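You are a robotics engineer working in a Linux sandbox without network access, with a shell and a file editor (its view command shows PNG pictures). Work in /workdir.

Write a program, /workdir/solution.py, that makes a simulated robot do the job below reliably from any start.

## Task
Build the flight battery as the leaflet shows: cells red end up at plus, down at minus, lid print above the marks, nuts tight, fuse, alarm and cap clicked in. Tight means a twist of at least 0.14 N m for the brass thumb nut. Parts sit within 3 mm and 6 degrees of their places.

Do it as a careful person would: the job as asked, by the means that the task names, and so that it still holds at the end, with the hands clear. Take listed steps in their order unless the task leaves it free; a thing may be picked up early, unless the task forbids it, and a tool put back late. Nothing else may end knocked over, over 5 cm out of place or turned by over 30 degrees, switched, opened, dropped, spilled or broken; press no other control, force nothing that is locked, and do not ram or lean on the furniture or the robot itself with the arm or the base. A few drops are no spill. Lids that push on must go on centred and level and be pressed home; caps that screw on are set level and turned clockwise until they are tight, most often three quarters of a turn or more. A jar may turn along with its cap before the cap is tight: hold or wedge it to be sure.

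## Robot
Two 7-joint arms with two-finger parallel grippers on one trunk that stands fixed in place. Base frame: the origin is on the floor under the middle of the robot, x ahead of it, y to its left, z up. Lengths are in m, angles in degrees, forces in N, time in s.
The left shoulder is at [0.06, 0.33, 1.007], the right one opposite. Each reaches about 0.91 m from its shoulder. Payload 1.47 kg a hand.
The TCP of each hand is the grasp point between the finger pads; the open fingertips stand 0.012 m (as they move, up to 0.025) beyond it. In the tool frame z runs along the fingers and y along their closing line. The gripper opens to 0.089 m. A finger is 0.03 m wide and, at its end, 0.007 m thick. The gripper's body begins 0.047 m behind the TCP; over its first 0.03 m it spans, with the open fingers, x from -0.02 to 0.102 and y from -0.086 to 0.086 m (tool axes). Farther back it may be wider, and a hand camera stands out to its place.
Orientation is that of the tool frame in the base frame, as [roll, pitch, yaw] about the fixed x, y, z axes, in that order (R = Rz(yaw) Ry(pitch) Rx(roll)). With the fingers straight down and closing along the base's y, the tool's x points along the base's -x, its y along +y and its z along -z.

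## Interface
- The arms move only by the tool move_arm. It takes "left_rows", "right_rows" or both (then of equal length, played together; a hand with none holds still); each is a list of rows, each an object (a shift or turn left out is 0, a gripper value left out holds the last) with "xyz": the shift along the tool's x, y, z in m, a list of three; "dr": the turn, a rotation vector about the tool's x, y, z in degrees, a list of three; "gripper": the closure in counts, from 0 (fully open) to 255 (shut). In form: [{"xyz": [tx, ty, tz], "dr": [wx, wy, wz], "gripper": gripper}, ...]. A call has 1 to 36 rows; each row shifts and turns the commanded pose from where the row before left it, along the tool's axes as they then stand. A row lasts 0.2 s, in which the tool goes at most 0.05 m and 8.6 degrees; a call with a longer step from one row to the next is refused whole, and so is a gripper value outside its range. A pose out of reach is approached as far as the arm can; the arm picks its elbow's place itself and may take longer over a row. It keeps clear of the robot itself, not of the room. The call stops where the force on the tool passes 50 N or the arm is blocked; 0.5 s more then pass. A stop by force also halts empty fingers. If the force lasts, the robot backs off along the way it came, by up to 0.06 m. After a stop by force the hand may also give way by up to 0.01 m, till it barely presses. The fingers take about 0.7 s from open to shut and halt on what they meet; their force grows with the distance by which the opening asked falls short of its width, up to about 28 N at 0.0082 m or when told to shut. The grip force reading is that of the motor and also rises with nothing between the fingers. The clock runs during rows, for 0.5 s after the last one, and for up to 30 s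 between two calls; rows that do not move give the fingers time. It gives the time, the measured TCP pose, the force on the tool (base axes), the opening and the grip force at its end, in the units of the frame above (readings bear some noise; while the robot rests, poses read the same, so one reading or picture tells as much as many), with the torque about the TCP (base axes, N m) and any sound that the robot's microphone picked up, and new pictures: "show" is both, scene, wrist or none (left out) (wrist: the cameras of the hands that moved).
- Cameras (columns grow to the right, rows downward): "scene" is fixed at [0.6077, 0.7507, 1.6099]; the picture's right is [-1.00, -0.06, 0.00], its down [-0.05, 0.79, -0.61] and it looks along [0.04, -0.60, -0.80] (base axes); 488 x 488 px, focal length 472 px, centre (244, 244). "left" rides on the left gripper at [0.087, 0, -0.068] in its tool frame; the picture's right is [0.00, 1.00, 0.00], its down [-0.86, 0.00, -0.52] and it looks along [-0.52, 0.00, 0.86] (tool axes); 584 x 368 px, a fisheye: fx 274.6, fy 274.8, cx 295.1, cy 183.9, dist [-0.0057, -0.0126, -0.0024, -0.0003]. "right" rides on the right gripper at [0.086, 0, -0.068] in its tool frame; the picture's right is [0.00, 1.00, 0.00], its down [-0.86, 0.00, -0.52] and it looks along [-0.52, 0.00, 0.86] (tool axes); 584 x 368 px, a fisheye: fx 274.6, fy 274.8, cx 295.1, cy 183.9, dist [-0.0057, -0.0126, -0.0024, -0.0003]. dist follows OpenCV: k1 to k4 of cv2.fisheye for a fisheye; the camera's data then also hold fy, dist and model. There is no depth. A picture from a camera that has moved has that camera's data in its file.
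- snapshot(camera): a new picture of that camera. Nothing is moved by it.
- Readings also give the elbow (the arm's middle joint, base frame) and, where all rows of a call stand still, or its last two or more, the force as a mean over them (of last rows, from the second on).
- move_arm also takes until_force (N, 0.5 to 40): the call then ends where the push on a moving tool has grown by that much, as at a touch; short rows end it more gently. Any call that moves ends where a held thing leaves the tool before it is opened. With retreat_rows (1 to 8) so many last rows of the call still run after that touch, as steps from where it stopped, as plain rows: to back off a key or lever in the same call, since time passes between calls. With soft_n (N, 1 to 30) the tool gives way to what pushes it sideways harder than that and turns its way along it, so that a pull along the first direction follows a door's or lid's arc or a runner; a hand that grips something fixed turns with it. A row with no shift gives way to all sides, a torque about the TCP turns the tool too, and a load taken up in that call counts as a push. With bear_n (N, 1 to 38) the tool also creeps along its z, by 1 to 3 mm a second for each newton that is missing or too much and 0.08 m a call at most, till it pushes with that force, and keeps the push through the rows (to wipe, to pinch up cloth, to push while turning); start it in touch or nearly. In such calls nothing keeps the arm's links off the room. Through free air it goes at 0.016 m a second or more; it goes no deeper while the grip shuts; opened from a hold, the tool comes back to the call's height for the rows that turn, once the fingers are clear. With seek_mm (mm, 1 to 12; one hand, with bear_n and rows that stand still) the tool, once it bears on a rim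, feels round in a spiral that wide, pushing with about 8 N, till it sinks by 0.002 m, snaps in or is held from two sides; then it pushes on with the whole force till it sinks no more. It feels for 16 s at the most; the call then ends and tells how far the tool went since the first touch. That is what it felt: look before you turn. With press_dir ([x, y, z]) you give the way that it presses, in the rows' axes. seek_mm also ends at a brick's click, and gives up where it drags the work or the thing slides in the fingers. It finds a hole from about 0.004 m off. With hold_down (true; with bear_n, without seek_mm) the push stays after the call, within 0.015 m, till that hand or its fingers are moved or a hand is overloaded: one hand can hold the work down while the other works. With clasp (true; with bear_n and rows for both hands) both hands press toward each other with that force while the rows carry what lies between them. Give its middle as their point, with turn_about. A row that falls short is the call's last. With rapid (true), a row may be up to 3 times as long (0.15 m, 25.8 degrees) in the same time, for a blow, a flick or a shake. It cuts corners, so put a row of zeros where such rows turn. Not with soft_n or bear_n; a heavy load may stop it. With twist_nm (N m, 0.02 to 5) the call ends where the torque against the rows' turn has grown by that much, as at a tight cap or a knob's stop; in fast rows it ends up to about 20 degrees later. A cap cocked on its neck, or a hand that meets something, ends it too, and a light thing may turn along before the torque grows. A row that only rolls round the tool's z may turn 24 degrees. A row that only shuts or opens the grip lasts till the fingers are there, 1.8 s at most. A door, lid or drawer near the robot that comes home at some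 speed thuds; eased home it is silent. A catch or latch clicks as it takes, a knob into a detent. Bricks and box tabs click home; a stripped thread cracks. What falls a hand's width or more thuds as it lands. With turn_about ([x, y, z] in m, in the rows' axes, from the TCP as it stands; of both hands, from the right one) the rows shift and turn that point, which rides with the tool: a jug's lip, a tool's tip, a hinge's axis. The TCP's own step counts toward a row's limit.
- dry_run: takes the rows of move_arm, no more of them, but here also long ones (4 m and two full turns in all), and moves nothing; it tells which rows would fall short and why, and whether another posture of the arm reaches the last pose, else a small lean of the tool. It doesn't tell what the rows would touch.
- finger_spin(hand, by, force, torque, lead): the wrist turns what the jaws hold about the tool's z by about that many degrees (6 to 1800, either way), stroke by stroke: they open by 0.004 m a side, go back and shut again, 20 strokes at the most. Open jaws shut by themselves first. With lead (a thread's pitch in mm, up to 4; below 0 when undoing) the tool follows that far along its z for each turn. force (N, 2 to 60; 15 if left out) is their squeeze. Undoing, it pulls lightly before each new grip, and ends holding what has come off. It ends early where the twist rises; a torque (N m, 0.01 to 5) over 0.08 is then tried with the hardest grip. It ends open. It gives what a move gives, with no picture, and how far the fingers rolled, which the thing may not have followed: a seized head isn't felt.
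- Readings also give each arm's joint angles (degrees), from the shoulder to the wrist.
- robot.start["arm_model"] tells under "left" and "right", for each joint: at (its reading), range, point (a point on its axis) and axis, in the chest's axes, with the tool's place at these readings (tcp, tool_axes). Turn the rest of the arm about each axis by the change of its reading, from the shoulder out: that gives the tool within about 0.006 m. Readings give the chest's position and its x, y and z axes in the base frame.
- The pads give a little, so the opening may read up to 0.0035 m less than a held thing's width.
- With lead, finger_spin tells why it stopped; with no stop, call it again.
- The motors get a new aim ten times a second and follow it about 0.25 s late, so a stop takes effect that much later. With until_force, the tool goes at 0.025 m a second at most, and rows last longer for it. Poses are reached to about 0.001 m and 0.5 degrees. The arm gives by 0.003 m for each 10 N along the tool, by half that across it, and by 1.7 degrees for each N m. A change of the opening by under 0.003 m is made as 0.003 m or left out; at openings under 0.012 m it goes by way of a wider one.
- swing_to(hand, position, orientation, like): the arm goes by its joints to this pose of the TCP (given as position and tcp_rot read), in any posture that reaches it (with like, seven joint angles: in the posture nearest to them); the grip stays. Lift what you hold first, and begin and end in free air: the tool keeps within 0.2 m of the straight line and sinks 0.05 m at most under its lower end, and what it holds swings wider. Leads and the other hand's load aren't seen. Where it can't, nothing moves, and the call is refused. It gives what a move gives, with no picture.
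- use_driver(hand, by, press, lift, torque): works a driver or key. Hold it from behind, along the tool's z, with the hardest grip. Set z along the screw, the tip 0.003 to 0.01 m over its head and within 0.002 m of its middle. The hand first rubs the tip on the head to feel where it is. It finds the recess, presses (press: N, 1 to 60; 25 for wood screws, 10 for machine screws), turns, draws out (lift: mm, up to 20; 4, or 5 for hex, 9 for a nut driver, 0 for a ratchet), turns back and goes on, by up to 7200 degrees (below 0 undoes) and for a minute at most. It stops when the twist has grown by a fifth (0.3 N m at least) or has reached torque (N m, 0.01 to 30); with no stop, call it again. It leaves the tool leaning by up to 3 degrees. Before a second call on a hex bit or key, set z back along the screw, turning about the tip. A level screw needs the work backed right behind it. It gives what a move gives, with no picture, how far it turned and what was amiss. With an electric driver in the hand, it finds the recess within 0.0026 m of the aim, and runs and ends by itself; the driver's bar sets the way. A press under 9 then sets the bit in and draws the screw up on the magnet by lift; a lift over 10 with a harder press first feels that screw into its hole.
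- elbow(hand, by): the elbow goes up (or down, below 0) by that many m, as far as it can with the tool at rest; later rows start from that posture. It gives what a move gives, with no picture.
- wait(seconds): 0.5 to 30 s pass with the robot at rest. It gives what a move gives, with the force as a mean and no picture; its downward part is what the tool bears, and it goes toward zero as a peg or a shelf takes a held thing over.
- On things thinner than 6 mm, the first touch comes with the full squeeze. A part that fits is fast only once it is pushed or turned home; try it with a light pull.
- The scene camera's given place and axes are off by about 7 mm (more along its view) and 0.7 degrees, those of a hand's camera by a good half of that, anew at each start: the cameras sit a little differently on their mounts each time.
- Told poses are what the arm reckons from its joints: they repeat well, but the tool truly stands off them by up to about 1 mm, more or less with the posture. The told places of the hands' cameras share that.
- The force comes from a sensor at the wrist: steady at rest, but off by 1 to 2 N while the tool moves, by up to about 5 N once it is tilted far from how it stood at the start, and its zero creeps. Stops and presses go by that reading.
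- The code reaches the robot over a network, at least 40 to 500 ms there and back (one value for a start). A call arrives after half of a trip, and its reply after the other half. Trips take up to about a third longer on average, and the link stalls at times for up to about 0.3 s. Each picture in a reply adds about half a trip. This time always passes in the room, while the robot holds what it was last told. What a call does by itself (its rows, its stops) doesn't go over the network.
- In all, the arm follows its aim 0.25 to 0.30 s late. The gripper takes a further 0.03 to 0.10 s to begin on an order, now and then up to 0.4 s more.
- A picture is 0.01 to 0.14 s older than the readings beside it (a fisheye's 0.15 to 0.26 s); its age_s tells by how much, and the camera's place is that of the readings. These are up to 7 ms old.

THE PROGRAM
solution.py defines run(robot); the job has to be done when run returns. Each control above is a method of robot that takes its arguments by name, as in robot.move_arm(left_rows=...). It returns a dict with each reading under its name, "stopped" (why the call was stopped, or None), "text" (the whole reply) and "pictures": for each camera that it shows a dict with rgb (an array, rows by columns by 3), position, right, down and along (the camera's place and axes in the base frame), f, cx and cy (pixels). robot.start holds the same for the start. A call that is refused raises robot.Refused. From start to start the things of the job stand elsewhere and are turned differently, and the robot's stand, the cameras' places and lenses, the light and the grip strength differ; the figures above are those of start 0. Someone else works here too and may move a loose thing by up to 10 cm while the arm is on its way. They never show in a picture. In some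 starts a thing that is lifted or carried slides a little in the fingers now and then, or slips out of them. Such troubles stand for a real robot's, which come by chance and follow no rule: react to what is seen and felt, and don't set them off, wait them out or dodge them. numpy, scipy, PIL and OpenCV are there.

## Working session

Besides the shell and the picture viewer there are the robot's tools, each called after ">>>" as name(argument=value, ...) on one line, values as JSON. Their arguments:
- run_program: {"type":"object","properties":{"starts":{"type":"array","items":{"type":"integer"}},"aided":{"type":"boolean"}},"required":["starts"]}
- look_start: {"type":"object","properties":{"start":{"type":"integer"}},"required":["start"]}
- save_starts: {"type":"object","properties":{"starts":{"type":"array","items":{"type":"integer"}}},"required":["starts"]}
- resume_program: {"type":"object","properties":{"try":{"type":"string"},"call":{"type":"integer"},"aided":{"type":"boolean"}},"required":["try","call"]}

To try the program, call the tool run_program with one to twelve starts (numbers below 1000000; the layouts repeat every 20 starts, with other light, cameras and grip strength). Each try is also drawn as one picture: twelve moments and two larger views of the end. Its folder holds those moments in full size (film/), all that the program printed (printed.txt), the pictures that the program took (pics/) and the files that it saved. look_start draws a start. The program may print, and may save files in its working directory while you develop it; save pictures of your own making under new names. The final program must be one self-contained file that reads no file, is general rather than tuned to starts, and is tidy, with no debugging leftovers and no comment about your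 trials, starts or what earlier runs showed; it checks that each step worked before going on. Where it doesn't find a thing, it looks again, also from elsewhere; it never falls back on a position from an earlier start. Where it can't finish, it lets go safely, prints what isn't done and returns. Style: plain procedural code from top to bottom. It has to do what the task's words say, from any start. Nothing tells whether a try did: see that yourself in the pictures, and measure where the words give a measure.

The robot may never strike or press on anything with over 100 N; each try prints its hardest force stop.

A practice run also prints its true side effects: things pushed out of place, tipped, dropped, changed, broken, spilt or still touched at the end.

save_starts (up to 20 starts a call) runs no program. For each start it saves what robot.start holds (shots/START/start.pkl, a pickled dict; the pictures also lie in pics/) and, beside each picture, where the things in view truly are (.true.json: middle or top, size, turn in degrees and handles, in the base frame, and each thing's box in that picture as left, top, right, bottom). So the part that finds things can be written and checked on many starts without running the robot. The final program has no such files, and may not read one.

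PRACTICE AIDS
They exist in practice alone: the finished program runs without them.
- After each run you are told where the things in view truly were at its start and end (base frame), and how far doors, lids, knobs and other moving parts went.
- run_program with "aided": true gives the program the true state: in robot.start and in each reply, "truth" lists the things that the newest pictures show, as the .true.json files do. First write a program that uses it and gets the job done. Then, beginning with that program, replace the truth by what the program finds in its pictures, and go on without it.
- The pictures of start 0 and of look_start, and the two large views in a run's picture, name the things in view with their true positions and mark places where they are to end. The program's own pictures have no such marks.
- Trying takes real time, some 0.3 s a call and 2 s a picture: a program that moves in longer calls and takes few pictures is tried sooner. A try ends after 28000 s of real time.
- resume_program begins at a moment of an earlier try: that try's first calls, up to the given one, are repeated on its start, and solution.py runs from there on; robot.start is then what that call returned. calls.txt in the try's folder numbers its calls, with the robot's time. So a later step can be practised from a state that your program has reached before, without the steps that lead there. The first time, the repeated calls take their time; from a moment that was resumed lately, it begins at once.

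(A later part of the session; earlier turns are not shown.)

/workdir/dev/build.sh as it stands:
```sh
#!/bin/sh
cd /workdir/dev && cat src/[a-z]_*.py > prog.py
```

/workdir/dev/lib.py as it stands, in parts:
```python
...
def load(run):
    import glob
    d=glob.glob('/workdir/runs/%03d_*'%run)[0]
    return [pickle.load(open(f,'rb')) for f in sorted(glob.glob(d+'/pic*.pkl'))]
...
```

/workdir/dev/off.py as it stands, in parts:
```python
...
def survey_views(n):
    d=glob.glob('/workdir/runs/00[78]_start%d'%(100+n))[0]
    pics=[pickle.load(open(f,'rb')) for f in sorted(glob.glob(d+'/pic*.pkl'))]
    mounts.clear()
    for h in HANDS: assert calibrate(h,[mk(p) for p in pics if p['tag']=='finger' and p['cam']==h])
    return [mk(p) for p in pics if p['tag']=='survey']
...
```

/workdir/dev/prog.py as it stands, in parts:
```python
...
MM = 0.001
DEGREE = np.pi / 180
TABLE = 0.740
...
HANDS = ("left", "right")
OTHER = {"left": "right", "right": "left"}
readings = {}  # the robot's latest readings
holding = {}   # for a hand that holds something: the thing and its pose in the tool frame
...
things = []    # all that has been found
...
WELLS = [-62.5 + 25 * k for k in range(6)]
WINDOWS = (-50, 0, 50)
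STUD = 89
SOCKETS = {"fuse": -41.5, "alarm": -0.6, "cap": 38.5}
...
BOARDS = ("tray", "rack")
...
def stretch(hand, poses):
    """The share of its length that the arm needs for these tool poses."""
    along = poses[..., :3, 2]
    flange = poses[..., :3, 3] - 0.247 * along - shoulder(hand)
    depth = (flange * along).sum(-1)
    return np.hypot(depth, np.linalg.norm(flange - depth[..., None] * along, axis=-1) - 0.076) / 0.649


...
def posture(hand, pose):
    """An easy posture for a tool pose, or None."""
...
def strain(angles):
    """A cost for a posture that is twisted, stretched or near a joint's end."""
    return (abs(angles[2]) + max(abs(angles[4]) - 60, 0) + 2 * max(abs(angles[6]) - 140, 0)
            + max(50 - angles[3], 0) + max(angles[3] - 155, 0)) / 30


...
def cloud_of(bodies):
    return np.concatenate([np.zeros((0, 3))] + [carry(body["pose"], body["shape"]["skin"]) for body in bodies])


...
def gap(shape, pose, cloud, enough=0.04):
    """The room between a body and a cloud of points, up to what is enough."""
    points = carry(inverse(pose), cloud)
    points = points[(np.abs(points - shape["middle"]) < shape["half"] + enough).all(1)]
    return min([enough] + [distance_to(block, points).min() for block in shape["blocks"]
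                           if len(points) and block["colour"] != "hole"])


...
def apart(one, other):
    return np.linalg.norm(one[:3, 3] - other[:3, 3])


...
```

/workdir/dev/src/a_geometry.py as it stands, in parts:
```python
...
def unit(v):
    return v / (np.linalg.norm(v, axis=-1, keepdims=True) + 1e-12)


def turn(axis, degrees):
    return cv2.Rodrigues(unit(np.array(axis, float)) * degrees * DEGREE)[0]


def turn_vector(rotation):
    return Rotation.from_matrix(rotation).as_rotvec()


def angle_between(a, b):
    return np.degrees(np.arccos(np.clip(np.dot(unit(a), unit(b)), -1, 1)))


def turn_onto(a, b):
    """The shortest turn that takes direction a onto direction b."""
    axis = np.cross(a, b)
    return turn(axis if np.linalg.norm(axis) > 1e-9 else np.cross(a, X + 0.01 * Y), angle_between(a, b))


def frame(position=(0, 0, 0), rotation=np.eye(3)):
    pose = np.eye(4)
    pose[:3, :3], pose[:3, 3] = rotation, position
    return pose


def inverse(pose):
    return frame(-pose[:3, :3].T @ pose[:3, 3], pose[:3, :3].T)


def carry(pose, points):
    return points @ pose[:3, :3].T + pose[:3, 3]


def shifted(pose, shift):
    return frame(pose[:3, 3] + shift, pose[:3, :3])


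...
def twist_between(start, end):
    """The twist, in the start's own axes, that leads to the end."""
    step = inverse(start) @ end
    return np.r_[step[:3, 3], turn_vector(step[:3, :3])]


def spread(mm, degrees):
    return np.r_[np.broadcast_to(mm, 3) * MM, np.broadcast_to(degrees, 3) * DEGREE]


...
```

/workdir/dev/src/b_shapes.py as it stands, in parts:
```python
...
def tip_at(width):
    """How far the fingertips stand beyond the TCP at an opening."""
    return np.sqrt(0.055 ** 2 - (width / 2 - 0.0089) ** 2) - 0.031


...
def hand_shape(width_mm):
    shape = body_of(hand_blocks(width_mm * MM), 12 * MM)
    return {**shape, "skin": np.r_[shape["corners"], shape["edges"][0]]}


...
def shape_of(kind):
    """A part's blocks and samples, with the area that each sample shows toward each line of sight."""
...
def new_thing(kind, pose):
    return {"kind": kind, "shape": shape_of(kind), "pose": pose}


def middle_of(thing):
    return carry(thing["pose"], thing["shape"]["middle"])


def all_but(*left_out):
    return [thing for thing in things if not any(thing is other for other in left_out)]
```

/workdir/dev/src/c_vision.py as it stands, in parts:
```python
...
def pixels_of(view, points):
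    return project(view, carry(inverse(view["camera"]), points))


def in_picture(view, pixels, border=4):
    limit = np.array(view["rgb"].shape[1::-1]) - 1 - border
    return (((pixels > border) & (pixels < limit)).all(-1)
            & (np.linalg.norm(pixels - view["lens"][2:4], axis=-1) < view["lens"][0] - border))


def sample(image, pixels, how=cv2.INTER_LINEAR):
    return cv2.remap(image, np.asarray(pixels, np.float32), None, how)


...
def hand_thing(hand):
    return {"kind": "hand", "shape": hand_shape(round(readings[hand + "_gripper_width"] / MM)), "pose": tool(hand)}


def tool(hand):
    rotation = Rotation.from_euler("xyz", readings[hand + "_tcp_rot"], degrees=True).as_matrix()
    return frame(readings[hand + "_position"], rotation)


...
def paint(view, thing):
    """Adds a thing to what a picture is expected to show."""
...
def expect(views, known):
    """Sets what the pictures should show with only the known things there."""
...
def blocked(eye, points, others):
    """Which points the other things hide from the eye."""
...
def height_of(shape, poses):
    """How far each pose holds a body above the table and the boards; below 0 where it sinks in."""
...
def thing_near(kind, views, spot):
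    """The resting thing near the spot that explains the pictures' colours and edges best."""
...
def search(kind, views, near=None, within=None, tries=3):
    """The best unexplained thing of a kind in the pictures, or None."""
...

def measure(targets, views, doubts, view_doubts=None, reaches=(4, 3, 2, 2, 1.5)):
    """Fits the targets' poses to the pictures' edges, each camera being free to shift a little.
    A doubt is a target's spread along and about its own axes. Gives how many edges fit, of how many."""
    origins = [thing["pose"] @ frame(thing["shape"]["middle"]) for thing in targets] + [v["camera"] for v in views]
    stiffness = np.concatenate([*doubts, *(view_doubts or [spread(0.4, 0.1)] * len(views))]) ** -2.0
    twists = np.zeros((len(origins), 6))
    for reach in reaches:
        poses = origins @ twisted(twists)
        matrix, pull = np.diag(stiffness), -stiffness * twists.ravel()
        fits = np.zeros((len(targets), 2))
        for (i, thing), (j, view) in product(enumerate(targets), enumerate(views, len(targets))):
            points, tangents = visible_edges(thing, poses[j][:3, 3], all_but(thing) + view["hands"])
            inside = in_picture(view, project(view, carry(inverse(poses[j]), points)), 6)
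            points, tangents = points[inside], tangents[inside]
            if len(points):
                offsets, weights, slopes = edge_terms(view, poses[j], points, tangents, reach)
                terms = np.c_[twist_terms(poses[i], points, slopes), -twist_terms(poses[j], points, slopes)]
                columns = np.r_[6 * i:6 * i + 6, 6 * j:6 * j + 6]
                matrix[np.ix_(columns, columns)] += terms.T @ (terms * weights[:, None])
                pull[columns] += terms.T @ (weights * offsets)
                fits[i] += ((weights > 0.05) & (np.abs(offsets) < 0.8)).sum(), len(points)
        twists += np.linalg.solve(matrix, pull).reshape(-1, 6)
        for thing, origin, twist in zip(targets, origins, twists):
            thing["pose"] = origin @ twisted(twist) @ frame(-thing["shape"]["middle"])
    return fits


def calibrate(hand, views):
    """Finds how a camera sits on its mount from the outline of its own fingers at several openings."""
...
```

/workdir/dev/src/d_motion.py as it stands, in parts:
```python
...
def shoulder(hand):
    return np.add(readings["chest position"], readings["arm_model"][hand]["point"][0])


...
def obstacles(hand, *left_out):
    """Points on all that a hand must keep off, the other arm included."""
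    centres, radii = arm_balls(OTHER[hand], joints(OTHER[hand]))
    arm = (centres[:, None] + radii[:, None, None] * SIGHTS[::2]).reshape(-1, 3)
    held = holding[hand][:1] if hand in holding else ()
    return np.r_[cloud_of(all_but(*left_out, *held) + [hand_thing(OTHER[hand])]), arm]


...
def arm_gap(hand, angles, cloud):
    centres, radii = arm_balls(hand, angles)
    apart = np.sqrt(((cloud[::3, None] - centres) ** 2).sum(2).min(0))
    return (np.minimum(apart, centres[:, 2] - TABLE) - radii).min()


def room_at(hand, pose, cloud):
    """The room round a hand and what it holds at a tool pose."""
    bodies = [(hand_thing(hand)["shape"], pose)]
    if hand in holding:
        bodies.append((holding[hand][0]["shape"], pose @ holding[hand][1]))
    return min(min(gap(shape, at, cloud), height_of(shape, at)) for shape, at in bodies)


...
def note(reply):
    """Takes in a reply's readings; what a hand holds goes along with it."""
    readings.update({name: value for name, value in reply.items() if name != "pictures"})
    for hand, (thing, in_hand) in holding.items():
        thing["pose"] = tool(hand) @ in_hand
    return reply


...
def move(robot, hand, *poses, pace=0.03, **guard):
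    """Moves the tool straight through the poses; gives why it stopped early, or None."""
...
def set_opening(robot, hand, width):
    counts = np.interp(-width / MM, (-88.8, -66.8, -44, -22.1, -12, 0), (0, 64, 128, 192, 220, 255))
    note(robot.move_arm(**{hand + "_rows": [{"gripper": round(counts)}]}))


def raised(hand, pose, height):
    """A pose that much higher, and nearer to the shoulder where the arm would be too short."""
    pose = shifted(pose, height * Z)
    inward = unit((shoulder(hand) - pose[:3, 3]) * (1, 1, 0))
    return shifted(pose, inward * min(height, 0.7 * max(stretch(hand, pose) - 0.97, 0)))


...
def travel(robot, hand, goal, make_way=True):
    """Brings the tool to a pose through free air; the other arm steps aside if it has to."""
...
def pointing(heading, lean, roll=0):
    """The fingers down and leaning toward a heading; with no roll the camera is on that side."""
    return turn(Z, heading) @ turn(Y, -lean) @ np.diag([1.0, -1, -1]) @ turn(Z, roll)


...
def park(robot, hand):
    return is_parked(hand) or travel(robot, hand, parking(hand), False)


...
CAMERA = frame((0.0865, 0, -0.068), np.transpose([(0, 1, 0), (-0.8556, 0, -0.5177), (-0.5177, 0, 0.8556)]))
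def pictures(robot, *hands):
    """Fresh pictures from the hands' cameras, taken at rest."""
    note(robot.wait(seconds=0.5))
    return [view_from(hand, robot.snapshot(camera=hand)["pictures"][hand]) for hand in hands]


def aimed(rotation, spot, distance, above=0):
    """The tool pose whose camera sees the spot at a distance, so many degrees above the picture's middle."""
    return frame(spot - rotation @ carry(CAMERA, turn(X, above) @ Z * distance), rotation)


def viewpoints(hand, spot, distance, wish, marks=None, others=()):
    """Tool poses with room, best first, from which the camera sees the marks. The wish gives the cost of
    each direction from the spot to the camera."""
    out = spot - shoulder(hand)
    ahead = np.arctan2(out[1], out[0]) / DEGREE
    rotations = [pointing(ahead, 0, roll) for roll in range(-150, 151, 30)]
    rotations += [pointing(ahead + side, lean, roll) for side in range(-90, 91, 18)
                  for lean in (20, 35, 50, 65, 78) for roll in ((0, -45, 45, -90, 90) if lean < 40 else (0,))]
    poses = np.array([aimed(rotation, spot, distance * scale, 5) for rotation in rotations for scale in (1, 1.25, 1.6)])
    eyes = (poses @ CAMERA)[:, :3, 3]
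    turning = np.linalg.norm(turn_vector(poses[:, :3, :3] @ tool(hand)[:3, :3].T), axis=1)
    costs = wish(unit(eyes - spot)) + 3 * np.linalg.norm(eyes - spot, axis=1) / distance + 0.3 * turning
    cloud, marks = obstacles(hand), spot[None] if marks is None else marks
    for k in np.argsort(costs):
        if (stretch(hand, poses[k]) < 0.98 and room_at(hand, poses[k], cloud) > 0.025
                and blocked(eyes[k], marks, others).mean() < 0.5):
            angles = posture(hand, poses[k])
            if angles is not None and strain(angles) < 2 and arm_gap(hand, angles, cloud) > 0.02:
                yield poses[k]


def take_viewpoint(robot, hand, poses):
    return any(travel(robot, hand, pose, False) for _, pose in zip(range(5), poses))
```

```bash
cd /workdir/dev; cat > src/e_grasps.py <<'E'
# ---------------------------------------------------------------- choosing grips

def pinch(spot, axis, width, depth, cost=0.0, fitting=True):
    """A place where the pads may bear on a part, and how far up the pads it should lie."""
    return {"spot": np.array(spot) * MM, "axis": axis, "width": width * MM, "depth": depth * MM,
            "cost": cost, "fitting": fitting}


PINCHES = {
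    "base": [*[pinch((x, 0, 14), Y, 42, 5) for x in (-33, 33)], *[pinch((x, 0, 46), Y, 42, 7, 2) for x in (-87, 87)]],
    "cell": [pinch((0, 0, z), Y, 21, 7) for z in (8, 62)],
    "grid": [pinch((0, 0, 6), Y, 28, 4), *[pinch((x, 0, 19), X, 22, 5, 2, False) for x in (-88, 88)]],
    "link": [pinch((0, 0, 11.5), Y, 5.6, 4), pinch((0, 0, 10), X, 18, 3.5, 1)],
    "panel": [pinch((0, 0, 83), Y, 3, 6)],
    "lid": [pinch((0, 0, 7), Y, 42, 5), pinch((SOCKETS["alarm"], 0, 17), X, 24, 2.2, 3, False)],
    "nut": [pinch((0, 0, 10), Y, 20, 5)],
    "fuse": [pinch((0, 0, 13), X, 29, 4, 0.3), pinch((0, 0, 13), Y, 8, 6)],
    "alarm": [pinch((0, 0, 13), X, 23.6, 5, 0.3), pinch((0, 0, 13), Y, 13.6, 6)],
    "cap": [pinch((0, 0, 10), X, 18.6, 4, 0.3), pinch((0, 0, 10), Y, 10, 6)],
}
PAD_PLACES = ((0, 0), (-7, 0.4), (5, 0.4), (-11.5, 0.9), (9, 0.9))  # mm across the pad, cost


@lru_cache(maxsize=None)
def grips_of(kind):
    """All the tool's poses in a part's frame that put a pinch between the pads."""
    grips = []
    for hold, sign, angle, (across, side_cost), (share, depth_cost) in product(
            PINCHES[kind], (1, -1), range(-180, 180, 8), PAD_PLACES, ((1, 0), (0.6, 0.6))):
        along = turn(hold["axis"], angle + 4) @ -Z
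        rotation = np.c_[np.cross(sign * hold["axis"], along), sign * hold["axis"], along]
        position = hold["spot"] + rotation @ (-across * MM, 0, share * hold["depth"] - tip_at(hold["width"]))
        grips.append({**hold, "pose": frame(position, rotation), "cost": hold["cost"] + side_cost + depth_cost})
    return grips


def symmetries(kind):
    """The turns that leave a part as it is."""
    step = {"cell": 15, "nut": 15, "base": 360, "lid": 360}.get(kind, 180)
    return np.array([frame(rotation=turn(Z, angle)) for angle in range(0, 360, step)])


def pick_variants(thing):
    """The poses in which a thing may be taken, with their costs. A panel also lets itself be taken askew."""
    pose, kind = thing["pose"], thing["kind"]
    if kind in ("cell", "nut"):
        pose = pose @ frame(rotation=turn(Z, np.degrees(np.arctan2(pose[2, 1], pose[2, 0])) if abs(pose[2, 2]) < 0.98
                                          else -np.degrees(np.arctan2(pose[1, 0], pose[0, 0])) * pose[2, 2]))
    spot, skews = PINCHES[kind][0]["spot"], range(-24, 25, 4) if kind == "panel" else [0]
    poses = [pose @ same @ frame(spot, turn(X, skew)) @ frame(-spot) for skew in skews for same in symmetries(kind)]
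    return np.array(poses), np.repeat(np.abs(skews) / 5, len(symmetries(kind)))


def effort(hand, poses):
    """A first cost for tool poses, from their lean and reach."""
    lean = np.degrees(np.arccos(np.clip(-poses[..., 2, 2], -1, 1)))
    reach = np.maximum(stretch(hand, poses), stretch(hand, frame(0.07 * Z) @ poses))
    return np.where((lean < 63) & (reach < 0.988), (lean / 40) ** 2 + 20 * np.maximum(reach - 0.94, 0), np.inf)


def way_out(pose):
    """The direction nearest to straight up in which open fingers leave what is between them."""
    return unit(Z - pose[2, 1] * pose[:3, 1])


def hand_room(width, pose, cloud, rises=(0,)):
    shape = hand_shape(round(width / MM))
    room = height_of(shape, pose)
    for rise in rises:
        if room > 0:
            room = min(room, gap(shape, shifted(pose, rise * way_out(pose)), cloud, 4 * MM))
    return room


def best_stand(hand, grip, poses, costs, cloud, parts, limit):
    """The cheapest of the tool poses that the hand reaches with room to open: its cost, index and opening.
    Each pose has the part's pose that goes with it."""
    best, skin = (limit, None, None), shape_of(grip["kind"])["skin"]
    order = np.argsort(costs)[:np.count_nonzero(costs < limit)][:120]
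    order = order[height_of(hand_shape(round(grip["width"] / MM)), poses[order]) > 0.7 * MM] if len(order) else order
    for k in order[:12]:
        if costs[k] >= best[0] or hand_room(grip["width"], poses[k], cloud) < 0.5 * MM:
            continue
        with_part = np.r_[cloud, carry(parts[k], skin)]
        rooms = [(hand_room(grip["width"] + 2 * play, poses[k], with_part, (0, 0.008, 0.02, 0.04)), play)
                 for play in np.array([8, 5, 2.5]) * MM]
        room, play = max(rooms, key=lambda pair: min(pair[0], 3 * MM) + 0.1 * pair[1])
        cost = costs[k] + 0.4 * max(3 - room / MM, 0)
        angles = posture(hand, poses[k]) if room > 0.7 * MM and cost < best[0] else None
        if angles is not None and cost + strain(angles) < best[0]:
            best = cost + strain(angles), k, grip["width"] + 2 * play
    return best


def plan_transfer(thing, goals, goal_costs, fitting):
    """The best hand and grip to take a thing and set it at one of the goals, or None."""
    kind, (starts, start_costs) = thing["kind"], pick_variants(thing)
    cloud, options = cloud_of(all_but(thing)), []
    near_start, near_goal = (cloud[np.linalg.norm(cloud - at, axis=1) < 0.25 + extent] for at, extent in (
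        (middle_of(thing), 0), (goals[:, :3, 3].mean(0), np.ptp(goals[:, :3, 3], axis=0).max())))
    grips = [grip for grip in grips_of(kind) if grip["fitting"] or not fitting]
    for hand in HANDS:
        picks = effort(hand, starts @ np.array([grip["pose"] for grip in grips])[:, None]) + start_costs
        for grip, costs in zip(grips, picks):
            if costs.min() < np.inf:
                least = (effort(hand, goals @ grip["pose"]) + goal_costs).min()
                options.append((grip["cost"] + costs.min() + least, least, hand, {**grip, "kind": kind}, costs))
    best, plan = 30, None
    for bound, least, hand, grip, costs in sorted(options, key=lambda option: option[0]):
        if bound > best - 0.4:
            break
        if gap(hand_shape(round(grip["width"] / MM) + 1), grip["pose"], thing["shape"]["skin"]) < 0:
            continue
        pick_cost, start, opening = best_stand(hand, grip, starts @ grip["pose"], costs, near_start,
                                               [thing["pose"]] * len(starts), best - grip["cost"] - least)
        if start is not None:
            stands = goals @ grip["pose"]
            place_cost, goal, release = best_stand(hand, grip, stands, effort(hand, stands) + goal_costs, near_goal,
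                                                   goals, best - grip["cost"] - pick_cost)
            if goal is not None:
                best = grip["cost"] + pick_cost + place_cost
                plan = {"hand": hand, "grip": grip, "pick": inverse(thing["pose"]) @ starts[start] @ grip["pose"],
                        "opening": opening, "goal": goals[goal], "release": release, "cost": best}
    return plan


def resting_places(thing, rotations, spots, margin):
    """For each rotation and spot, the pose in which a thing rests there on the bare table or a bare board,
    and the room that it has, where that is over the margin."""
    shape, boards = thing["shape"], [other for other in things if other["kind"] in BOARDS]
    cloud = cloud_of(all_but(thing, *boards))
    holders = cloud_of(boards)
    cloud = np.r_[cloud, holders[holders[:, 2] > TABLE + 11 * MM]]
    for rotation, spot in product(rotations, spots):
        pose = frame((*spot, TABLE), rotation) @ frame(-shape["middle"])
        corners = carry(pose, shape["corners"])
        level = TABLE
        for board in boards:
            plate = board["shape"]["blocks"][0]
            beyond = (np.abs(carry(inverse(board["pose"]), corners)[:, :2]) - plate["half"][:2]).max(1)
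            level += 2 * plate["half"][2] if beyond.max() < -5 * MM else 0 if beyond.min() > 8 * MM else np.nan
        pose = shifted(pose, (level - corners[:, 2].min()) * Z)
        if np.isfinite(level) and (room := gap(shape, pose, cloud, 0.07)) > margin:
            yield pose, room


def plan_staging(thing, up):
    """A plan to set a thing down near the robot with the wanted side up, or else halfway there."""
    kind, now = thing["kind"], thing["pose"][2, :3]
    long = thing["shape"]["radius"] > 0.06
    spots = list(product(np.arange(0.55, 0.72, 0.03), np.arange(-0.54, 0.55, 0.03)))
    for rest in [up] + [side for side in (X, Y, -X, -Y) if angle_between(now, up) > 100 and not long]:
        yaws = range(0, 360, 20)
        upright = turn_onto(rest, Z)
        places = resting_places(thing, [turn(Z, yaw) @ upright for yaw in ((70, 90, 110) if long else (0,))],
                                spots, 0.012 if long else 0.025)
        places = sorted(places, key=lambda place: 0.25 * apart(place[0], thing["pose"]) - place[1]
                        + 0.2 * abs(place[0][0, 3] - 0.6))
        leans = {"link": 22, "nut": 12, "cell": 5}.get(kind, 0)
        for pose, _ in places[:12:3]:
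            goals, costs = [], []
            for yaw, axis, share, drop in product((0, 180) if long else yaws, (X, Y), (0, -0.5, 0.5, -1, 1), (0, 3, 6)):
                if (share == 0 and axis is X) or (leans and share != 0):
                    centre = carry(pose, thing["shape"]["middle"])
                    goal = frame(centre, turn(Z, yaw) @ pose[:3, :3] @ turn(axis, share * leans)) @ frame(-thing["shape"]["middle"])
                    goals.append(shifted(goal, (drop * MM - height_of(thing["shape"], goal)) * Z))
                    costs.append(1.5 * abs(share) + drop / 4)
            plan = plan_transfer(thing, np.array(goals), np.array(costs), False)
            if plan:
                return plan
    return None
E
./build.sh; cat > t8.py <<'E'
# cache survey results for offline planning
from off import *
for n in eval(sys.argv[1]):
    V=survey_views(n); things.clear(); expect(V,[])
    for kind,cnt in [('tray',1),('rack',1),('base',1),('lid',1),('panel',2),('cell',6),('grid',1),('fuse',1),('cap',1),('link',3),('nut',2),('alarm',1)]:
        side={'tray':-1,'rack':1}.get(kind)
        for i in range(cnt):
            t=search(kind,V,*((np.array([0.7,0.35*side]),0.33) if side else (None,None)),tries=2)
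            if t is None: continue
            things.append(t)
            for v in V: paint(v,t)
    pickle.dump([(t['kind'],t['pose']) for t in things],open('o1/things%d.pkl'%n,'wb'))
E
(python t8.py 'range(0,10)' & python t8.py 'range(10,20)'; wait); ls o1 | grep things | wc -l
```

```text
0Traceback (most recent call last):
  File "/workdir/dev/t8.py", line 12, in <module>
    pickle.dump([(t['kind'],t['pose']) for t in things],open('o1/things%d.pkl'%n,'wb'))
                                                        ~~~~^^^^^^^^^^^^^^^^^^^^^^^^^^
NotADirectoryError: [Errno 20] Not a directory: 'o1/things10.pkl'
Traceback (most recent call last):
  File "/workdir/dev/t8.py", line 12, in <module>
    pickle.dump([(t['kind'],t['pose']) for t in things],open('o1/things%d.pkl'%n,'wb'))
                                                        ~~~~^^^^^^^^^^^^^^^^^^^^^^^^^^
NotADirectoryError: [Errno 20] Not a directory: 'o1/things0.pkl'
```

```bash
cd /workdir/dev; rm -f o1 o2; mkdir -p cache; sed -i "s#o1/things#cache/things#" t8.py; (python t8.py 'range(0,10)' & python t8.py 'range(10,20)'; wait); ls cache | wc -l
python - <<'E'
import re
s=open('src/d_motion.py').read()
a=s.index('def viewpoints'); b=s.index('def take_viewpoint')
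s=s[:a]+'''def viewpoints(hand, spot, distance, wish, marks, others, reserved=()):
    """Tool poses with room, best first, from which the camera sees the marks past the other things.
    The wish gives the cost of each direction from the spot to the camera."""
    out = spot - shoulder(hand)
    ahead = np.arctan2(out[1], out[0]) / DEGREE
    rotations = [pointing(ahead, 0, roll) for roll in range(-150, 151, 30)]
    rotations += [pointing(ahead + side, lean, roll) for side in range(-80, 81, 20) for lean in (15, 30, 45, 60, 72)
                  for roll in (range(-150, 151, 30) if lean < 40 else (0, -40, 40))]
    choices = list(product(rotations, (1, 1.25, 1.6), (-5, 8, 20)))
    poses = np.array([aimed(rotation, spot, distance * scale, above) for rotation, scale, above in choices])
    eyes = (poses @ CAMERA)[:, :3, 3]
    turning = np.linalg.norm(turn_vector(poses[:, :3, :3] @ tool(hand)[:3, :3].T), axis=1)
    costs = wish(unit(eyes - spot)) + 0.3 * turning + [3 * scale + abs(above - 8) / 40 for _, scale, above in choices]
    usable = np.flatnonzero((stretch(hand, poses) < 0.98) & (poses[:, 2, 3] > TABLE + 0.045))
    cloud, found = np.r_[obstacles(hand), cloud_of(reserved)], []
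    for k in usable[np.argsort(costs[usable])]:
        while found and min(found)[0] <= costs[k]:
            yield poses[found.pop(found.index(min(found)))[1]]
        if room_at(hand, poses[k], cloud) > 0.025 and (hidden := blocked(eyes[k], marks, others).mean()) < 0.7:
            angles = posture(hand, poses[k])
            if angles is not None and strain(angles) < 2.5 and arm_gap(hand, angles, cloud) > 0.02:
                found.append((costs[k] + 3 * hidden + 0.3 * strain(angles), k))
    yield from (poses[k] for _, k in sorted(found))


'''+s[b:]
open('src/d_motion.py','w').write(s)
E
cat > src/f_handling.py <<'E'
# ---------------------------------------------------------------- taking stock

STOCK = {"tray": 1, "rack": 1, "base": 1, "lid": 1, "panel": 2, "cell": 6, "grid": 1,
         "fuse": 1, "cap": 1, "link": 3, "nut": 2, "alarm": 1}
OPEN = 0.0888


def of_kind(kind):
    return [thing for thing in things if thing["kind"] == kind]


def side_of(hand):
    return np.sign(shoulder(hand)[1])


def from_above(hand, x, y, height, heading=0):
    """The tool pose whose camera looks straight down on a place on the hand's own side."""
    return aimed(pointing(-heading * side_of(hand), 31), np.array([x, y * side_of(hand), TABLE]), height)


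def calibrate_camera(robot, hand):
    for x, y in ((0.55, 0.55), (0.75, 0.55), (0.55, 0.2), (0.65, 0.4)):
        if travel(robot, hand, from_above(hand, x, y, 0.35)):
            views = []
            for width in (0.012, 0.044, OPEN):
                set_opening(robot, hand, width)
                views += pictures(robot, hand)
            if calibrate(hand, views):
                return True
    return False


def look_over_table(robot, aside):
    views = []
    for hand in HANDS:
        park(robot, OTHER[hand])
        set_opening(robot, hand, OPEN)
        for x, y, heading in ((0.6, 0.42, 0), (0.82, 0.38, 0), (0.79, 0.12, 15), (0.58, 0.12, 15)):
            if any(travel(robot, hand, from_above(hand, x - aside, y + aside, height, heading)) for height in (0.29, 0.34)):
                views += pictures(robot, hand)
        park(robot, hand)
    return views


def take_stock(robot, aside=0.0):
    """Looks over the whole table and finds all loose things anew."""
    views = look_over_table(robot, aside)
    things[:] = [thing for thing in things if thing["kind"] in BOARDS or "fitted" in thing]
    expect(views, things)
    for kind, count in STOCK.items():
        near = {"tray": np.array([0.7, -0.35]), "rack": np.array([0.7, 0.35])}.get(kind)
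        while len(of_kind(kind)) < count and (thing := search(kind, views, near, 0.33)):
            things.append(thing)
            for view in views:
                paint(view, thing)
    boards = [thing for thing in things if thing["kind"] in BOARDS]
    measure(boards, views, [spread((8, 8, 0.3), (0.2, 0.2, 4))] * len(boards), reaches=(6, 4, 3, 2))


def close_views(robot, thing, count):
    """Pictures of a thing from nearby and from different sides."""
    spot, views = middle_of(thing), []
    marks = carry(thing["pose"], thing["shape"]["skin"])
    marks = marks[marks[:, 2] > spot[2]]
    marks = marks[::max(len(marks) // 30, 1)]

    def wish(sights):
        earlier = [unit(view["camera"][:3, 3] - spot) for view in views]
        return 4 * np.abs(sights[:, 2] - 0.7) + sum(4 * np.maximum(sights @ sight - 0.4, 0) for sight in earlier)

    for hand in sorted(HANDS, key=lambda hand: np.linalg.norm(shoulder(hand) - spot)):
        if len(views) < count and hand not in holding:
            park(robot, OTHER[hand])
            set_opening(robot, hand, OPEN)
            while len(views) < count and take_viewpoint(robot, hand, viewpoints(
                    hand, spot, 0.135 + 0.45 * thing["shape"]["radius"], wish, marks, all_but(thing))):
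                views += pictures(robot, hand)
    return views


def inspect(robot, thing):
    """Finds a loose thing's pose from nearby, also if it has been shifted. Gives the pictures, or None."""
    kind = thing["kind"]
    for _ in range(3):
        views, spot = close_views(robot, thing, 2 if kind in ("cell", "panel") else 3), middle_of(thing)
        if not views:
            return None
        known, things[:] = things[:], all_but(thing)
        expect(views, things)
        found = thing_near(kind, views, spot)
        if found["match"] < 0.4 or found["fit"] < 0.55:
            found = search(kind, views, spot, 0.14)
        things[:] = known
        if found is None:
            return None
        thing["pose"] = found["pose"]
        if np.linalg.norm(middle_of(thing) - spot) < 0.03:
            return views
    return None


# ---------------------------------------------------------------- taking and setting down

def reach_exactly(robot, hand, goal):
    """Comes down onto a nearby pose, again if need be, since the joints stick on small steps."""
    for _ in range(3):
        if move(robot, hand, shifted(goal, 4 * MM * Z), goal, pace=0.01):
            return False
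        error = twist_between(tool(hand), goal)
        if np.linalg.norm(error[:3]) < 0.2 * MM and np.linalg.norm(error[3:]) < 0.13 * DEGREE:
            break
    return True


def feel_way(robot, hand, goal, force=5):
    """Moves to a pose, slowly at the end, until it is there or something is felt. Gives the distance left."""
    way = goal[:3, 3] - tool(hand)[:3, 3]
    if np.linalg.norm(way) < 9 * MM or not move(robot, hand, shifted(goal, -6 * MM * unit(way)), pace=3 * MM,
                                                until_force=force):
        move(robot, hand, goal, pace=1 * MM, until_force=force)
    return (goal[:3, 3] - tool(hand)[:3, 3]) @ unit(way)


def rise(robot, hand, height, pace=0.01):
    pose = tool(hand)
    return not move(robot, hand, shifted(pose, height * way_out(pose)), pace=pace)


def is_gripping(hand, grip):
    return -4 * MM < readings[hand + "_gripper_width"] - grip["width"] < 5 * MM


def pick(robot, thing, plan, views):
    """Takes a thing as planned, after a last look from just above it, and lifts it."""
    hand, grip = plan["hand"], plan["grip"]
    park(robot, OTHER[hand])
    set_opening(robot, hand, OPEN)
    stand = thing["pose"] @ plan["pick"]
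    if not any(travel(robot, hand, shifted(stand, height * way_out(stand))) for height in (0.05, 0.08)):
        return False
    last, = pictures(robot, hand)
    (good, count), = measure([dict(thing)], [last], [spread(2, 2)], hidden_by=all_but(thing))
    if good < 0.4 * count:
        return False
    measure([thing], [last] + views, [spread(3, 4)], [spread(0.15, 0.05)] + [spread(0.8, 0.3)] * len(views))
    stand = thing["pose"] @ plan["pick"]
    set_opening(robot, hand, plan["opening"])
    move(robot, hand, shifted(stand, 0.04 * way_out(stand)))
    left = feel_way(robot, hand, stand)
    if left > 2.5 * MM:
        rise(robot, hand, 0.05)
        return False
    if left > 0.7 * MM:
        rise(robot, hand, 0.7 * MM)
    set_opening(robot, hand, max(grip["width"] - 9 * MM, 0))
    if not is_gripping(hand, grip):
        set_opening(robot, hand, plan["opening"])
        rise(robot, hand, 0.05)
        return False
    off = twist_between(tool(hand), stand)[:3] * (1, 0, 1)
    holding[hand] = thing, frame(off) @ inverse(grip["pose"])
    lifted = not move(robot, hand, shifted(tool(hand), 0.016 * Z), pace=4 * MM)
    return lifted and not move(robot, hand, raised(hand, tool(hand), 0.025), pace=0.01) and is_gripping(hand, grip)


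def let_go(robot, hand, opening):
    holding.pop(hand, None)
    set_opening(robot, hand, opening)
    return rise(robot, hand, 0.045)


def held_doubt(thing, grip):
    """How far a held thing may be off: hardly toward the pads, and it turns mostly about their axis."""
    degrees = 0.5 + 4 * grip["axis"]
    return spread(2 - 1.7 * grip["axis"], degrees * (1, 1, 0.01 if thing["kind"] in ("cell", "nut") else 1))


def tool_for(hand, goal):
    """The tool pose that has the held thing at a goal."""
    return goal @ inverse(holding[hand][1])


def set_down(robot, plan):
    """Carries the held thing to the plan's goal on the table and leaves it there."""
    hand, goal = plan["hand"], plan["goal"]
    thing = holding[hand][0]
    if not any(travel(robot, hand, shifted(tool_for(hand, goal), height * Z)) for height in (0.04, 0.08)):
        return False
    (good, count), = measure([thing], pictures(robot, hand), [held_doubt(thing, plan["grip"])], [spread(0.1, 0.03)],
                             (8, 6, 4, 3, 2, 1.5))
    if good > 0.5 * count:
        holding[hand] = thing, inverse(tool(hand)) @ thing["pose"]
    feel_way(robot, hand, shifted(tool_for(hand, goal), -0.5 * MM * Z), 4)
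    return let_go(robot, hand, plan["release"])
E
cat > src/g_task.py <<'E'
# ---------------------------------------------------------------- the base

def read_marks(base, views):
    """Which wells are marked plus, from -x on, once the base's pose has the marks toward -y. None if unseen."""
    patch = np.moveaxis(np.mgrid[-7:7.1:1, -21:-20, 3:15.1:1], 0, -1).reshape(-1, 3) * MM
    for view, angle in product(views, (0, 180)):
        pose = base["pose"] @ frame(rotation=turn(Z, angle))
        points = carry(pose, patch + np.outer(WELLS, X)[:, None] * MM)
        eye, pixels = view["camera"][:3, 3], pixels_of(view, points)
        if (unit(eye - pose[:3, 3]) @ pose[:3, 1] < -0.35 and in_picture(view, pixels).all()
                and not blocked(eye, points.reshape(-1, 3), all_but(base) + view["hands"]).any()):
            red, green, _ = np.moveaxis(np.log(sample(view["rgb"], pixels) + 8.0), 2, 0)
            mark = green < np.median(green) - 0.2
            if (mark.mean(1) > 0.04).all():
                base["pose"] = pose
                return list(((red - green - np.median(red - green)) * mark).sum(1) / mark.sum(1) > 0.1)
    return None


def find_marks(robot, base):
    """Looks at the base's long sides in turn until its marks are read."""
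    spot = carry(base["pose"], 0.01 * Z)
    for side, hand in product(sorted((base["pose"][:3, 1], -base["pose"][:3, 1]), key=lambda side: side[0]) * 2, HANDS):
        marks = spot + 0.023 * side + np.outer(WELLS, base["pose"][:3, 0]) * MM
        park(robot, OTHER[hand])
        if take_viewpoint(robot, hand, viewpoints(hand, spot, 0.18, lambda sights: -8 * sights @ unit(side + 0.7 * Z),
                                                  marks, things)):
            views = pictures(robot, hand)
            measure([base], views, [spread((3, 3, 0.5), (0.2, 0.2, 2))])
            if plus := read_marks(base, views):
                return plus
    return None


def bring_base_near(robot):
    """Sets the base crosswise in front of the robot, where both hands reach all of it."""
    for base in of_kind("base"):
        views = inspect(robot, base)
        if views is None:
            return False
        places = list(resting_places(base, [turn(Z, yaw) for yaw in range(70, 111, 10)],
                                     list(product(np.arange(0.56, 0.63, 0.01), np.arange(-0.05, 0.051, 0.01))), 0.008))
        places.sort(key=lambda place: 0.6 * np.linalg.norm(place[0][:2, 3] - (0.585, 0)) + 0.03 * abs(place[0][0, 0])
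                    - min(place[1], 0.045))
        for pose, _ in places[:3]:
            goals = np.array([pose, pose @ frame(rotation=turn(Z, 180))])
            if plan := plan_transfer(base, goals, np.zeros(2), False):
                return pick(robot, base, plan, views) and set_down(robot, plan) and inspect(robot, base) is not None
    return False


# ---------------------------------------------------------------- fitting

# How high over its seat a part is checked and set right on its way in, in mm.
STATIONS = {"cell": (76, 17), "grid": (55,), "link": (9,), "panel": (93, 54), "lid": (30,), "nut": (18,),
            "fuse": (12,), "alarm": (10,), "cap": (11,)}


def seat(kind, host, x, y, z, inverted=False):
    return {"kind": kind, "host": host, "pose": frame(np.array([x, y, z]) * MM, turn(Y, 180 * inverted))}


def seats_of(plus):
    """The parts' places in the leaflet's order, each on the part that takes it."""
    return [*[seat("cell", "base", x, 0, 4 if up else 74, not up) for x, up in zip(WELLS, plus)],
            seat("grid", "base", 0, 0, 69), *[seat("link", "grid", x, 0, 5) for x in WINDOWS],
            *[seat("panel", "base", 0, y, 5) for y in (-16.2, 16.2)], seat("lid", "base", 0, 0, 94),
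            *[seat("nut", "lid", x, 0, 12) for x in (-STUD, STUD)],
            *[seat(plug, "lid", x, 0, 20) for plug, x in SOCKETS.items()]]


def host_of(place):
    return next(thing for thing in of_kind(place["host"]) if "fitted" in thing)


def over(place, local, height):
    """The pose that high over a seat, for a part whose pose on its host is given."""
    return host_of(place)["pose"] @ frame(height * Z) @ local


def watch(robot, hand, place, local):
    """Brings the other hand's camera to where it sees the held part and its seat from the side."""
    thing, other = holding[hand][0], OTHER[hand]
    heights = np.array(STATIONS[thing["kind"]]) * MM
    lowest = carry(over(place, local, heights[-1]), thing["shape"]["skin"])
    marks = lowest[lowest[:, 2] < lowest[:, 2].min() + 0.012]
    marks = marks[::max(len(marks) // 30, 1)]
    spot = marks.mean(0) + 0.01 * Z
    working = [{**hand_thing(hand), "pose": tool_for(hand, over(place, local, height))} for height in (heights[-1], 0)]
    own = unit((working[0]["pose"] @ CAMERA)[:3, 3] - spot)

    def wish(sights):
        return 3 * np.abs(sights[:, 2] - 0.55) + 4 * np.abs(sights @ own)

    return take_viewpoint(robot, other, viewpoints(other, spot, 0.15 + 0.3 * thing["shape"]["radius"], wish, marks,
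                                                   all_but(thing) + working[:1], working))


def measure_fit(robot, hand, grip, place, hands):
    """Measures the held part and its host together. Tells whether both were seen."""
    thing, host = holding[hand][0], host_of(place)
    before = host["pose"]
    fits = measure([thing, host], pictures(robot, *hands), [held_doubt(thing, grip), spread(2, (0.3, 0.3, 1))],
                   [spread(0.1, 0.03), spread(2, 0.4)][:len(hands)], (7, 5, 4, 3, 2, 1.5, 1.5))
    for rider in all_but(host):
        if "fitted" in rider:
            rider["pose"] = host["pose"] @ inverse(before) @ rider["pose"]
    holding[hand] = thing, inverse(tool(hand)) @ thing["pose"]
    return (fits[:, 0] > 0.4 * fits[:, 1]).all()


def misfit(thing, goal):
    """How far aside of a goal the worst corner of a thing is."""
    corners = thing["shape"]["corners"]
    return np.linalg.norm((carry(thing["pose"], corners) - carry(goal, corners))[:, :2], axis=1).max()


def align(robot, hand, grip, place, local, height, hands):
    for _ in range(4):
        if not measure_fit(robot, hand, grip, place, hands):
            return False
        error = misfit(holding[hand][0], over(place, local, height))
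        if error > 0.25 * MM and not reach_exactly(robot, hand, tool_for(hand, over(place, local, height))):
            return False
        if error < 0.8 * MM:
            break
    return True


def insert(robot, plan, place):
    """Carries the held part over its seat, sets it right by eye and lowers it in."""
    hand, grip = plan["hand"], plan["grip"]
    thing = holding[hand][0]
    local = inverse(plan["host"]) @ plan["goal"]
    heights = np.array(STATIONS[thing["kind"]]) * MM
    if not any(travel(robot, hand, tool_for(hand, over(place, local, heights[0] + extra))) for extra in (0.012, 0.03)):
        return False
    hands = (hand, OTHER[hand]) if watch(robot, hand, place, local) else (hand,)
    if not align(robot, hand, grip, place, local, heights[0] + 6 * MM, hands):
        return False
    for height in heights:
        if feel_way(robot, hand, tool_for(hand, over(place, local, height))) > 2 * MM:
            return False
    for attempt in range(6):
        if not align(robot, hand, grip, place, local, heights[-1], hands):
            return False
        left = feel_way(robot, hand, tool_for(hand, over(place, local, -3 * MM))) - 3 * MM
        if left < 2 * MM:
            thing["fitted"] = place
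            return let_go(robot, hand, plan["release"])
        move(robot, hand, tool_for(hand, over(place, local, heights[-1])), pace=4 * MM)
    return False


def fit_part(robot, place):
    """Fills a seat with the handiest loose part of its kind."""
    kind, up = place["kind"], place["pose"][2, :3]
    for _ in range(5):
        loose = [thing for thing in of_kind(kind) if "fitted" not in thing]
        thing = min(loose, key=lambda thing: angle_between(thing["pose"][2, :3], up) / 100 + middle_of(thing)[0],
                    default=None)
        views = thing and inspect(robot, thing)
        if not views:
            take_stock(robot)
            continue
        goals = host_of(place)["pose"] @ place["pose"] @ symmetries(kind)
        if plan := plan_transfer(thing, goals, np.zeros(len(goals)), True):
            if pick(robot, thing, plan, views):
                return insert(robot, {**plan, "host": host_of(place)["pose"]}, place)
        elif plan := plan_staging(thing, up):
            if pick(robot, thing, plan, views) and not set_down(robot, plan):
                return False
    return False


def prepare(robot):
    for hand in HANDS:
        park(robot, hand)
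    for hand in HANDS:
        calibrate_camera(robot, hand)
    take_stock(robot)
    bring_base_near(robot)
    base = of_kind("base")[0]
    base["fitted"] = None
    return seats_of(find_marks(robot, base))


def run(robot):
    note(robot.start)
    for place in prepare(robot):
        if not fit_part(robot, place):
            print("Not done:", place["kind"])
            break
E
python - <<'E'
s=open('/workdir/dev/src/c_vision.py').read()
s=s.replace("def measure(targets, views, doubts, view_doubts=None, reaches=(4, 3, 2, 2, 1.5)):","def measure(targets, views, doubts, view_doubts=None, reaches=(4, 3, 2, 2, 1.5), hidden_by=None):")
s=s.replace("all_but(thing) + view[\"hands\"])\n            inside","(hidden_by or all_but(thing)) + view[\"hands\"])\n            inside")
open('/workdir/dev/src/c_vision.py','w').write(s)
E
./build.sh
cat > t9.py <<'E'
# offline planning test
from off import *
S0=pickle.load(open('/workdir/shots/0/start.pkl','rb'))
def load_things(n):
    things[:]=[new_thing(k,p) for k,p in pickle.load(open('cache/things%d.pkl'%n,'rb'))]
    readings.update({k:v for k,v in S0.items() if k!='pictures'})
def lean(p): return angle_between(-p[:3,2],Z)
def show(t,plan):
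    if not plan: return 'NONE'
    g=plan['grip']; return '%s c%.1f %s lean %d>%d open %d/%d'%(plan['hand'][0],plan['cost'],'XYZ'[g['axis'].argmax()],lean(t['pose']@plan['pick']),lean(plan['goal']@g['pose']),(plan['opening']-g['width'])*500+.5,(plan['release']-g['width'])*500+.5)
if __name__=='__main__':
  for n in eval(sys.argv[1]):
    load_things(n); base=of_kind('base')[0]; out=[]; T0=time.time()
    places = list(resting_places(base, [turn(Z, yaw) for yaw in range(70, 111, 10)],
                                     list(product(np.arange(0.56, 0.63, 0.01), np.arange(-0.05, 0.051, 0.01))), 0.008))
    places.sort(key=lambda place: 0.6 * np.linalg.norm(place[0][:2, 3] - (0.585, 0)) + 0.03 * abs(place[0][0, 0])- min(place[1], 0.045))
    pose=places[0][0]; plan=plan_transfer(base,np.array([pose, pose @ frame(rotation=turn(Z, 180))]),np.zeros(2),False)
    out.append('base %s room %d %s'%(pose[:2,3].round(2),places[0][1]*1000,show(base,plan))); base['pose']=plan['goal'] if plan else pose; base['fitted']=None
    for place in seats_of([1,0,1,0,1,0]):
        kind,up=place['kind'],place['pose'][2,:3]; t0=time.time()
        loose=[t for t in of_kind(kind) if 'fitted' not in t]
        t=min(loose,key=lambda thing: angle_between(thing["pose"][2, :3], up) / 100 + middle_of(thing)[0])
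        goals = host_of(place)["pose"] @ place["pose"] @ symmetries(kind)
        s='%s(%.2f,%.2f,%d)'%(kind,*middle_of(t)[:2],angle_between(t['pose'][2,:3],up)); bad=False
        for k in range(3):
            plan=plan_transfer(t,goals,np.zeros(len(goals)),True)
            if plan: s+=' '+show(t,plan); break
            bad=True
            plan=plan_staging(t,up); s+=' STAGE '+show(t,plan)
            if not plan: break
            r=plan['goal'][2,:3]; rest=max((X,Y,Z,-X,-Y,-Z),key=lambda a:a@r)
            t['pose']=plan['goal']@frame(rotation=turn_onto(rest,r)); t['pose']=shifted(t['pose'],-height_of(t['shape'],t['pose'])*Z)
        if bad or plan['cost']>(2.5 if kind not in SOCKETS else 6) or time.time()-t0>6: out.append(s+' %.0fs'%(time.time()-t0))
        t['pose']=goals[0]; t['fitted']=place
    print(n,'%.0fs'%(time.time()-T0),'\n   '.join(out),flush=True)
E
python t9.py 'range(0,3)'
```

```text
20
0 11s base [0.6 0. ] room 43 l c0.6 Y lean 0>0 open 8/8
   panel(0.78,0.25,1) l c3.2 Y lean 10>0 open 8/3 0s
   lid(0.86,-0.31,4) STAGE r c6.1 X lean 28>32 open 3/3 r c0.0 Y lean 0>0 open 8/8 0s
   nut(0.55,-0.42,104) STAGE r c1.0 Y lean 14>14 open 3/8 STAGE r c5.7 Y lean 58>20 open 8/8 r c0.0 Y lean 0>0 open 8/8 5s
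   fuse(0.65,-0.38,89) STAGE NONE 0s
   alarm(0.68,-0.23,87) STAGE NONE 0s
   cap(0.67,-0.28,90) l c6.9 X lean 50>40 open 8/8 1s
1 8s base [0.6  0.02] room 44 l c0.5 Y lean 7>8 open 8/8
   grid(0.78,0.01,0) STAGE l c3.3 X lean 15>15 open 8/8 l c0.8 Y lean 0>0 open 8/8 1s
   panel(0.81,0.27,1) l c4.4 Y lean 14>0 open 8/3 0s
   panel(0.74,0.27,177) STAGE NONE 0s
   lid(0.85,-0.28,2) STAGE r c5.3 X lean 25>23 open 3/3 r c0.0 Y lean 0>0 open 8/8 0s
   fuse(0.62,-0.32,90) STAGE NONE 1s
   alarm(0.73,-0.12,98) STAGE NONE 0s
2 13s base [0.58 0.01] room 39 l c0.5 Y lean 7>8 open 8/8
   link(0.85,-0.28,2) r c3.7 Y lean 33>32 open 8/8 1s
   panel(0.80,0.31,1) l c3.5 Y lean 10>0 open 8/3 0s
   panel(0.73,0.30,178) STAGE NONE 0s
   lid(0.80,-0.25,0) STAGE r c4.5 X lean 16>15 open 3/3 r c0.0 Y lean 0>0 open 8/8 0s
   nut(0.50,-0.25,152) STAGE r c3.6 Y lean 8>54 open 8/8 STAGE r c5.6 Y lean 18>60 open 8/8 r c0.0 Y lean 0>0 open 8/8 6s
   fuse(0.65,-0.30,89) STAGE NONE 1s
   alarm(0.63,-0.08,88) STAGE NONE 1s
```

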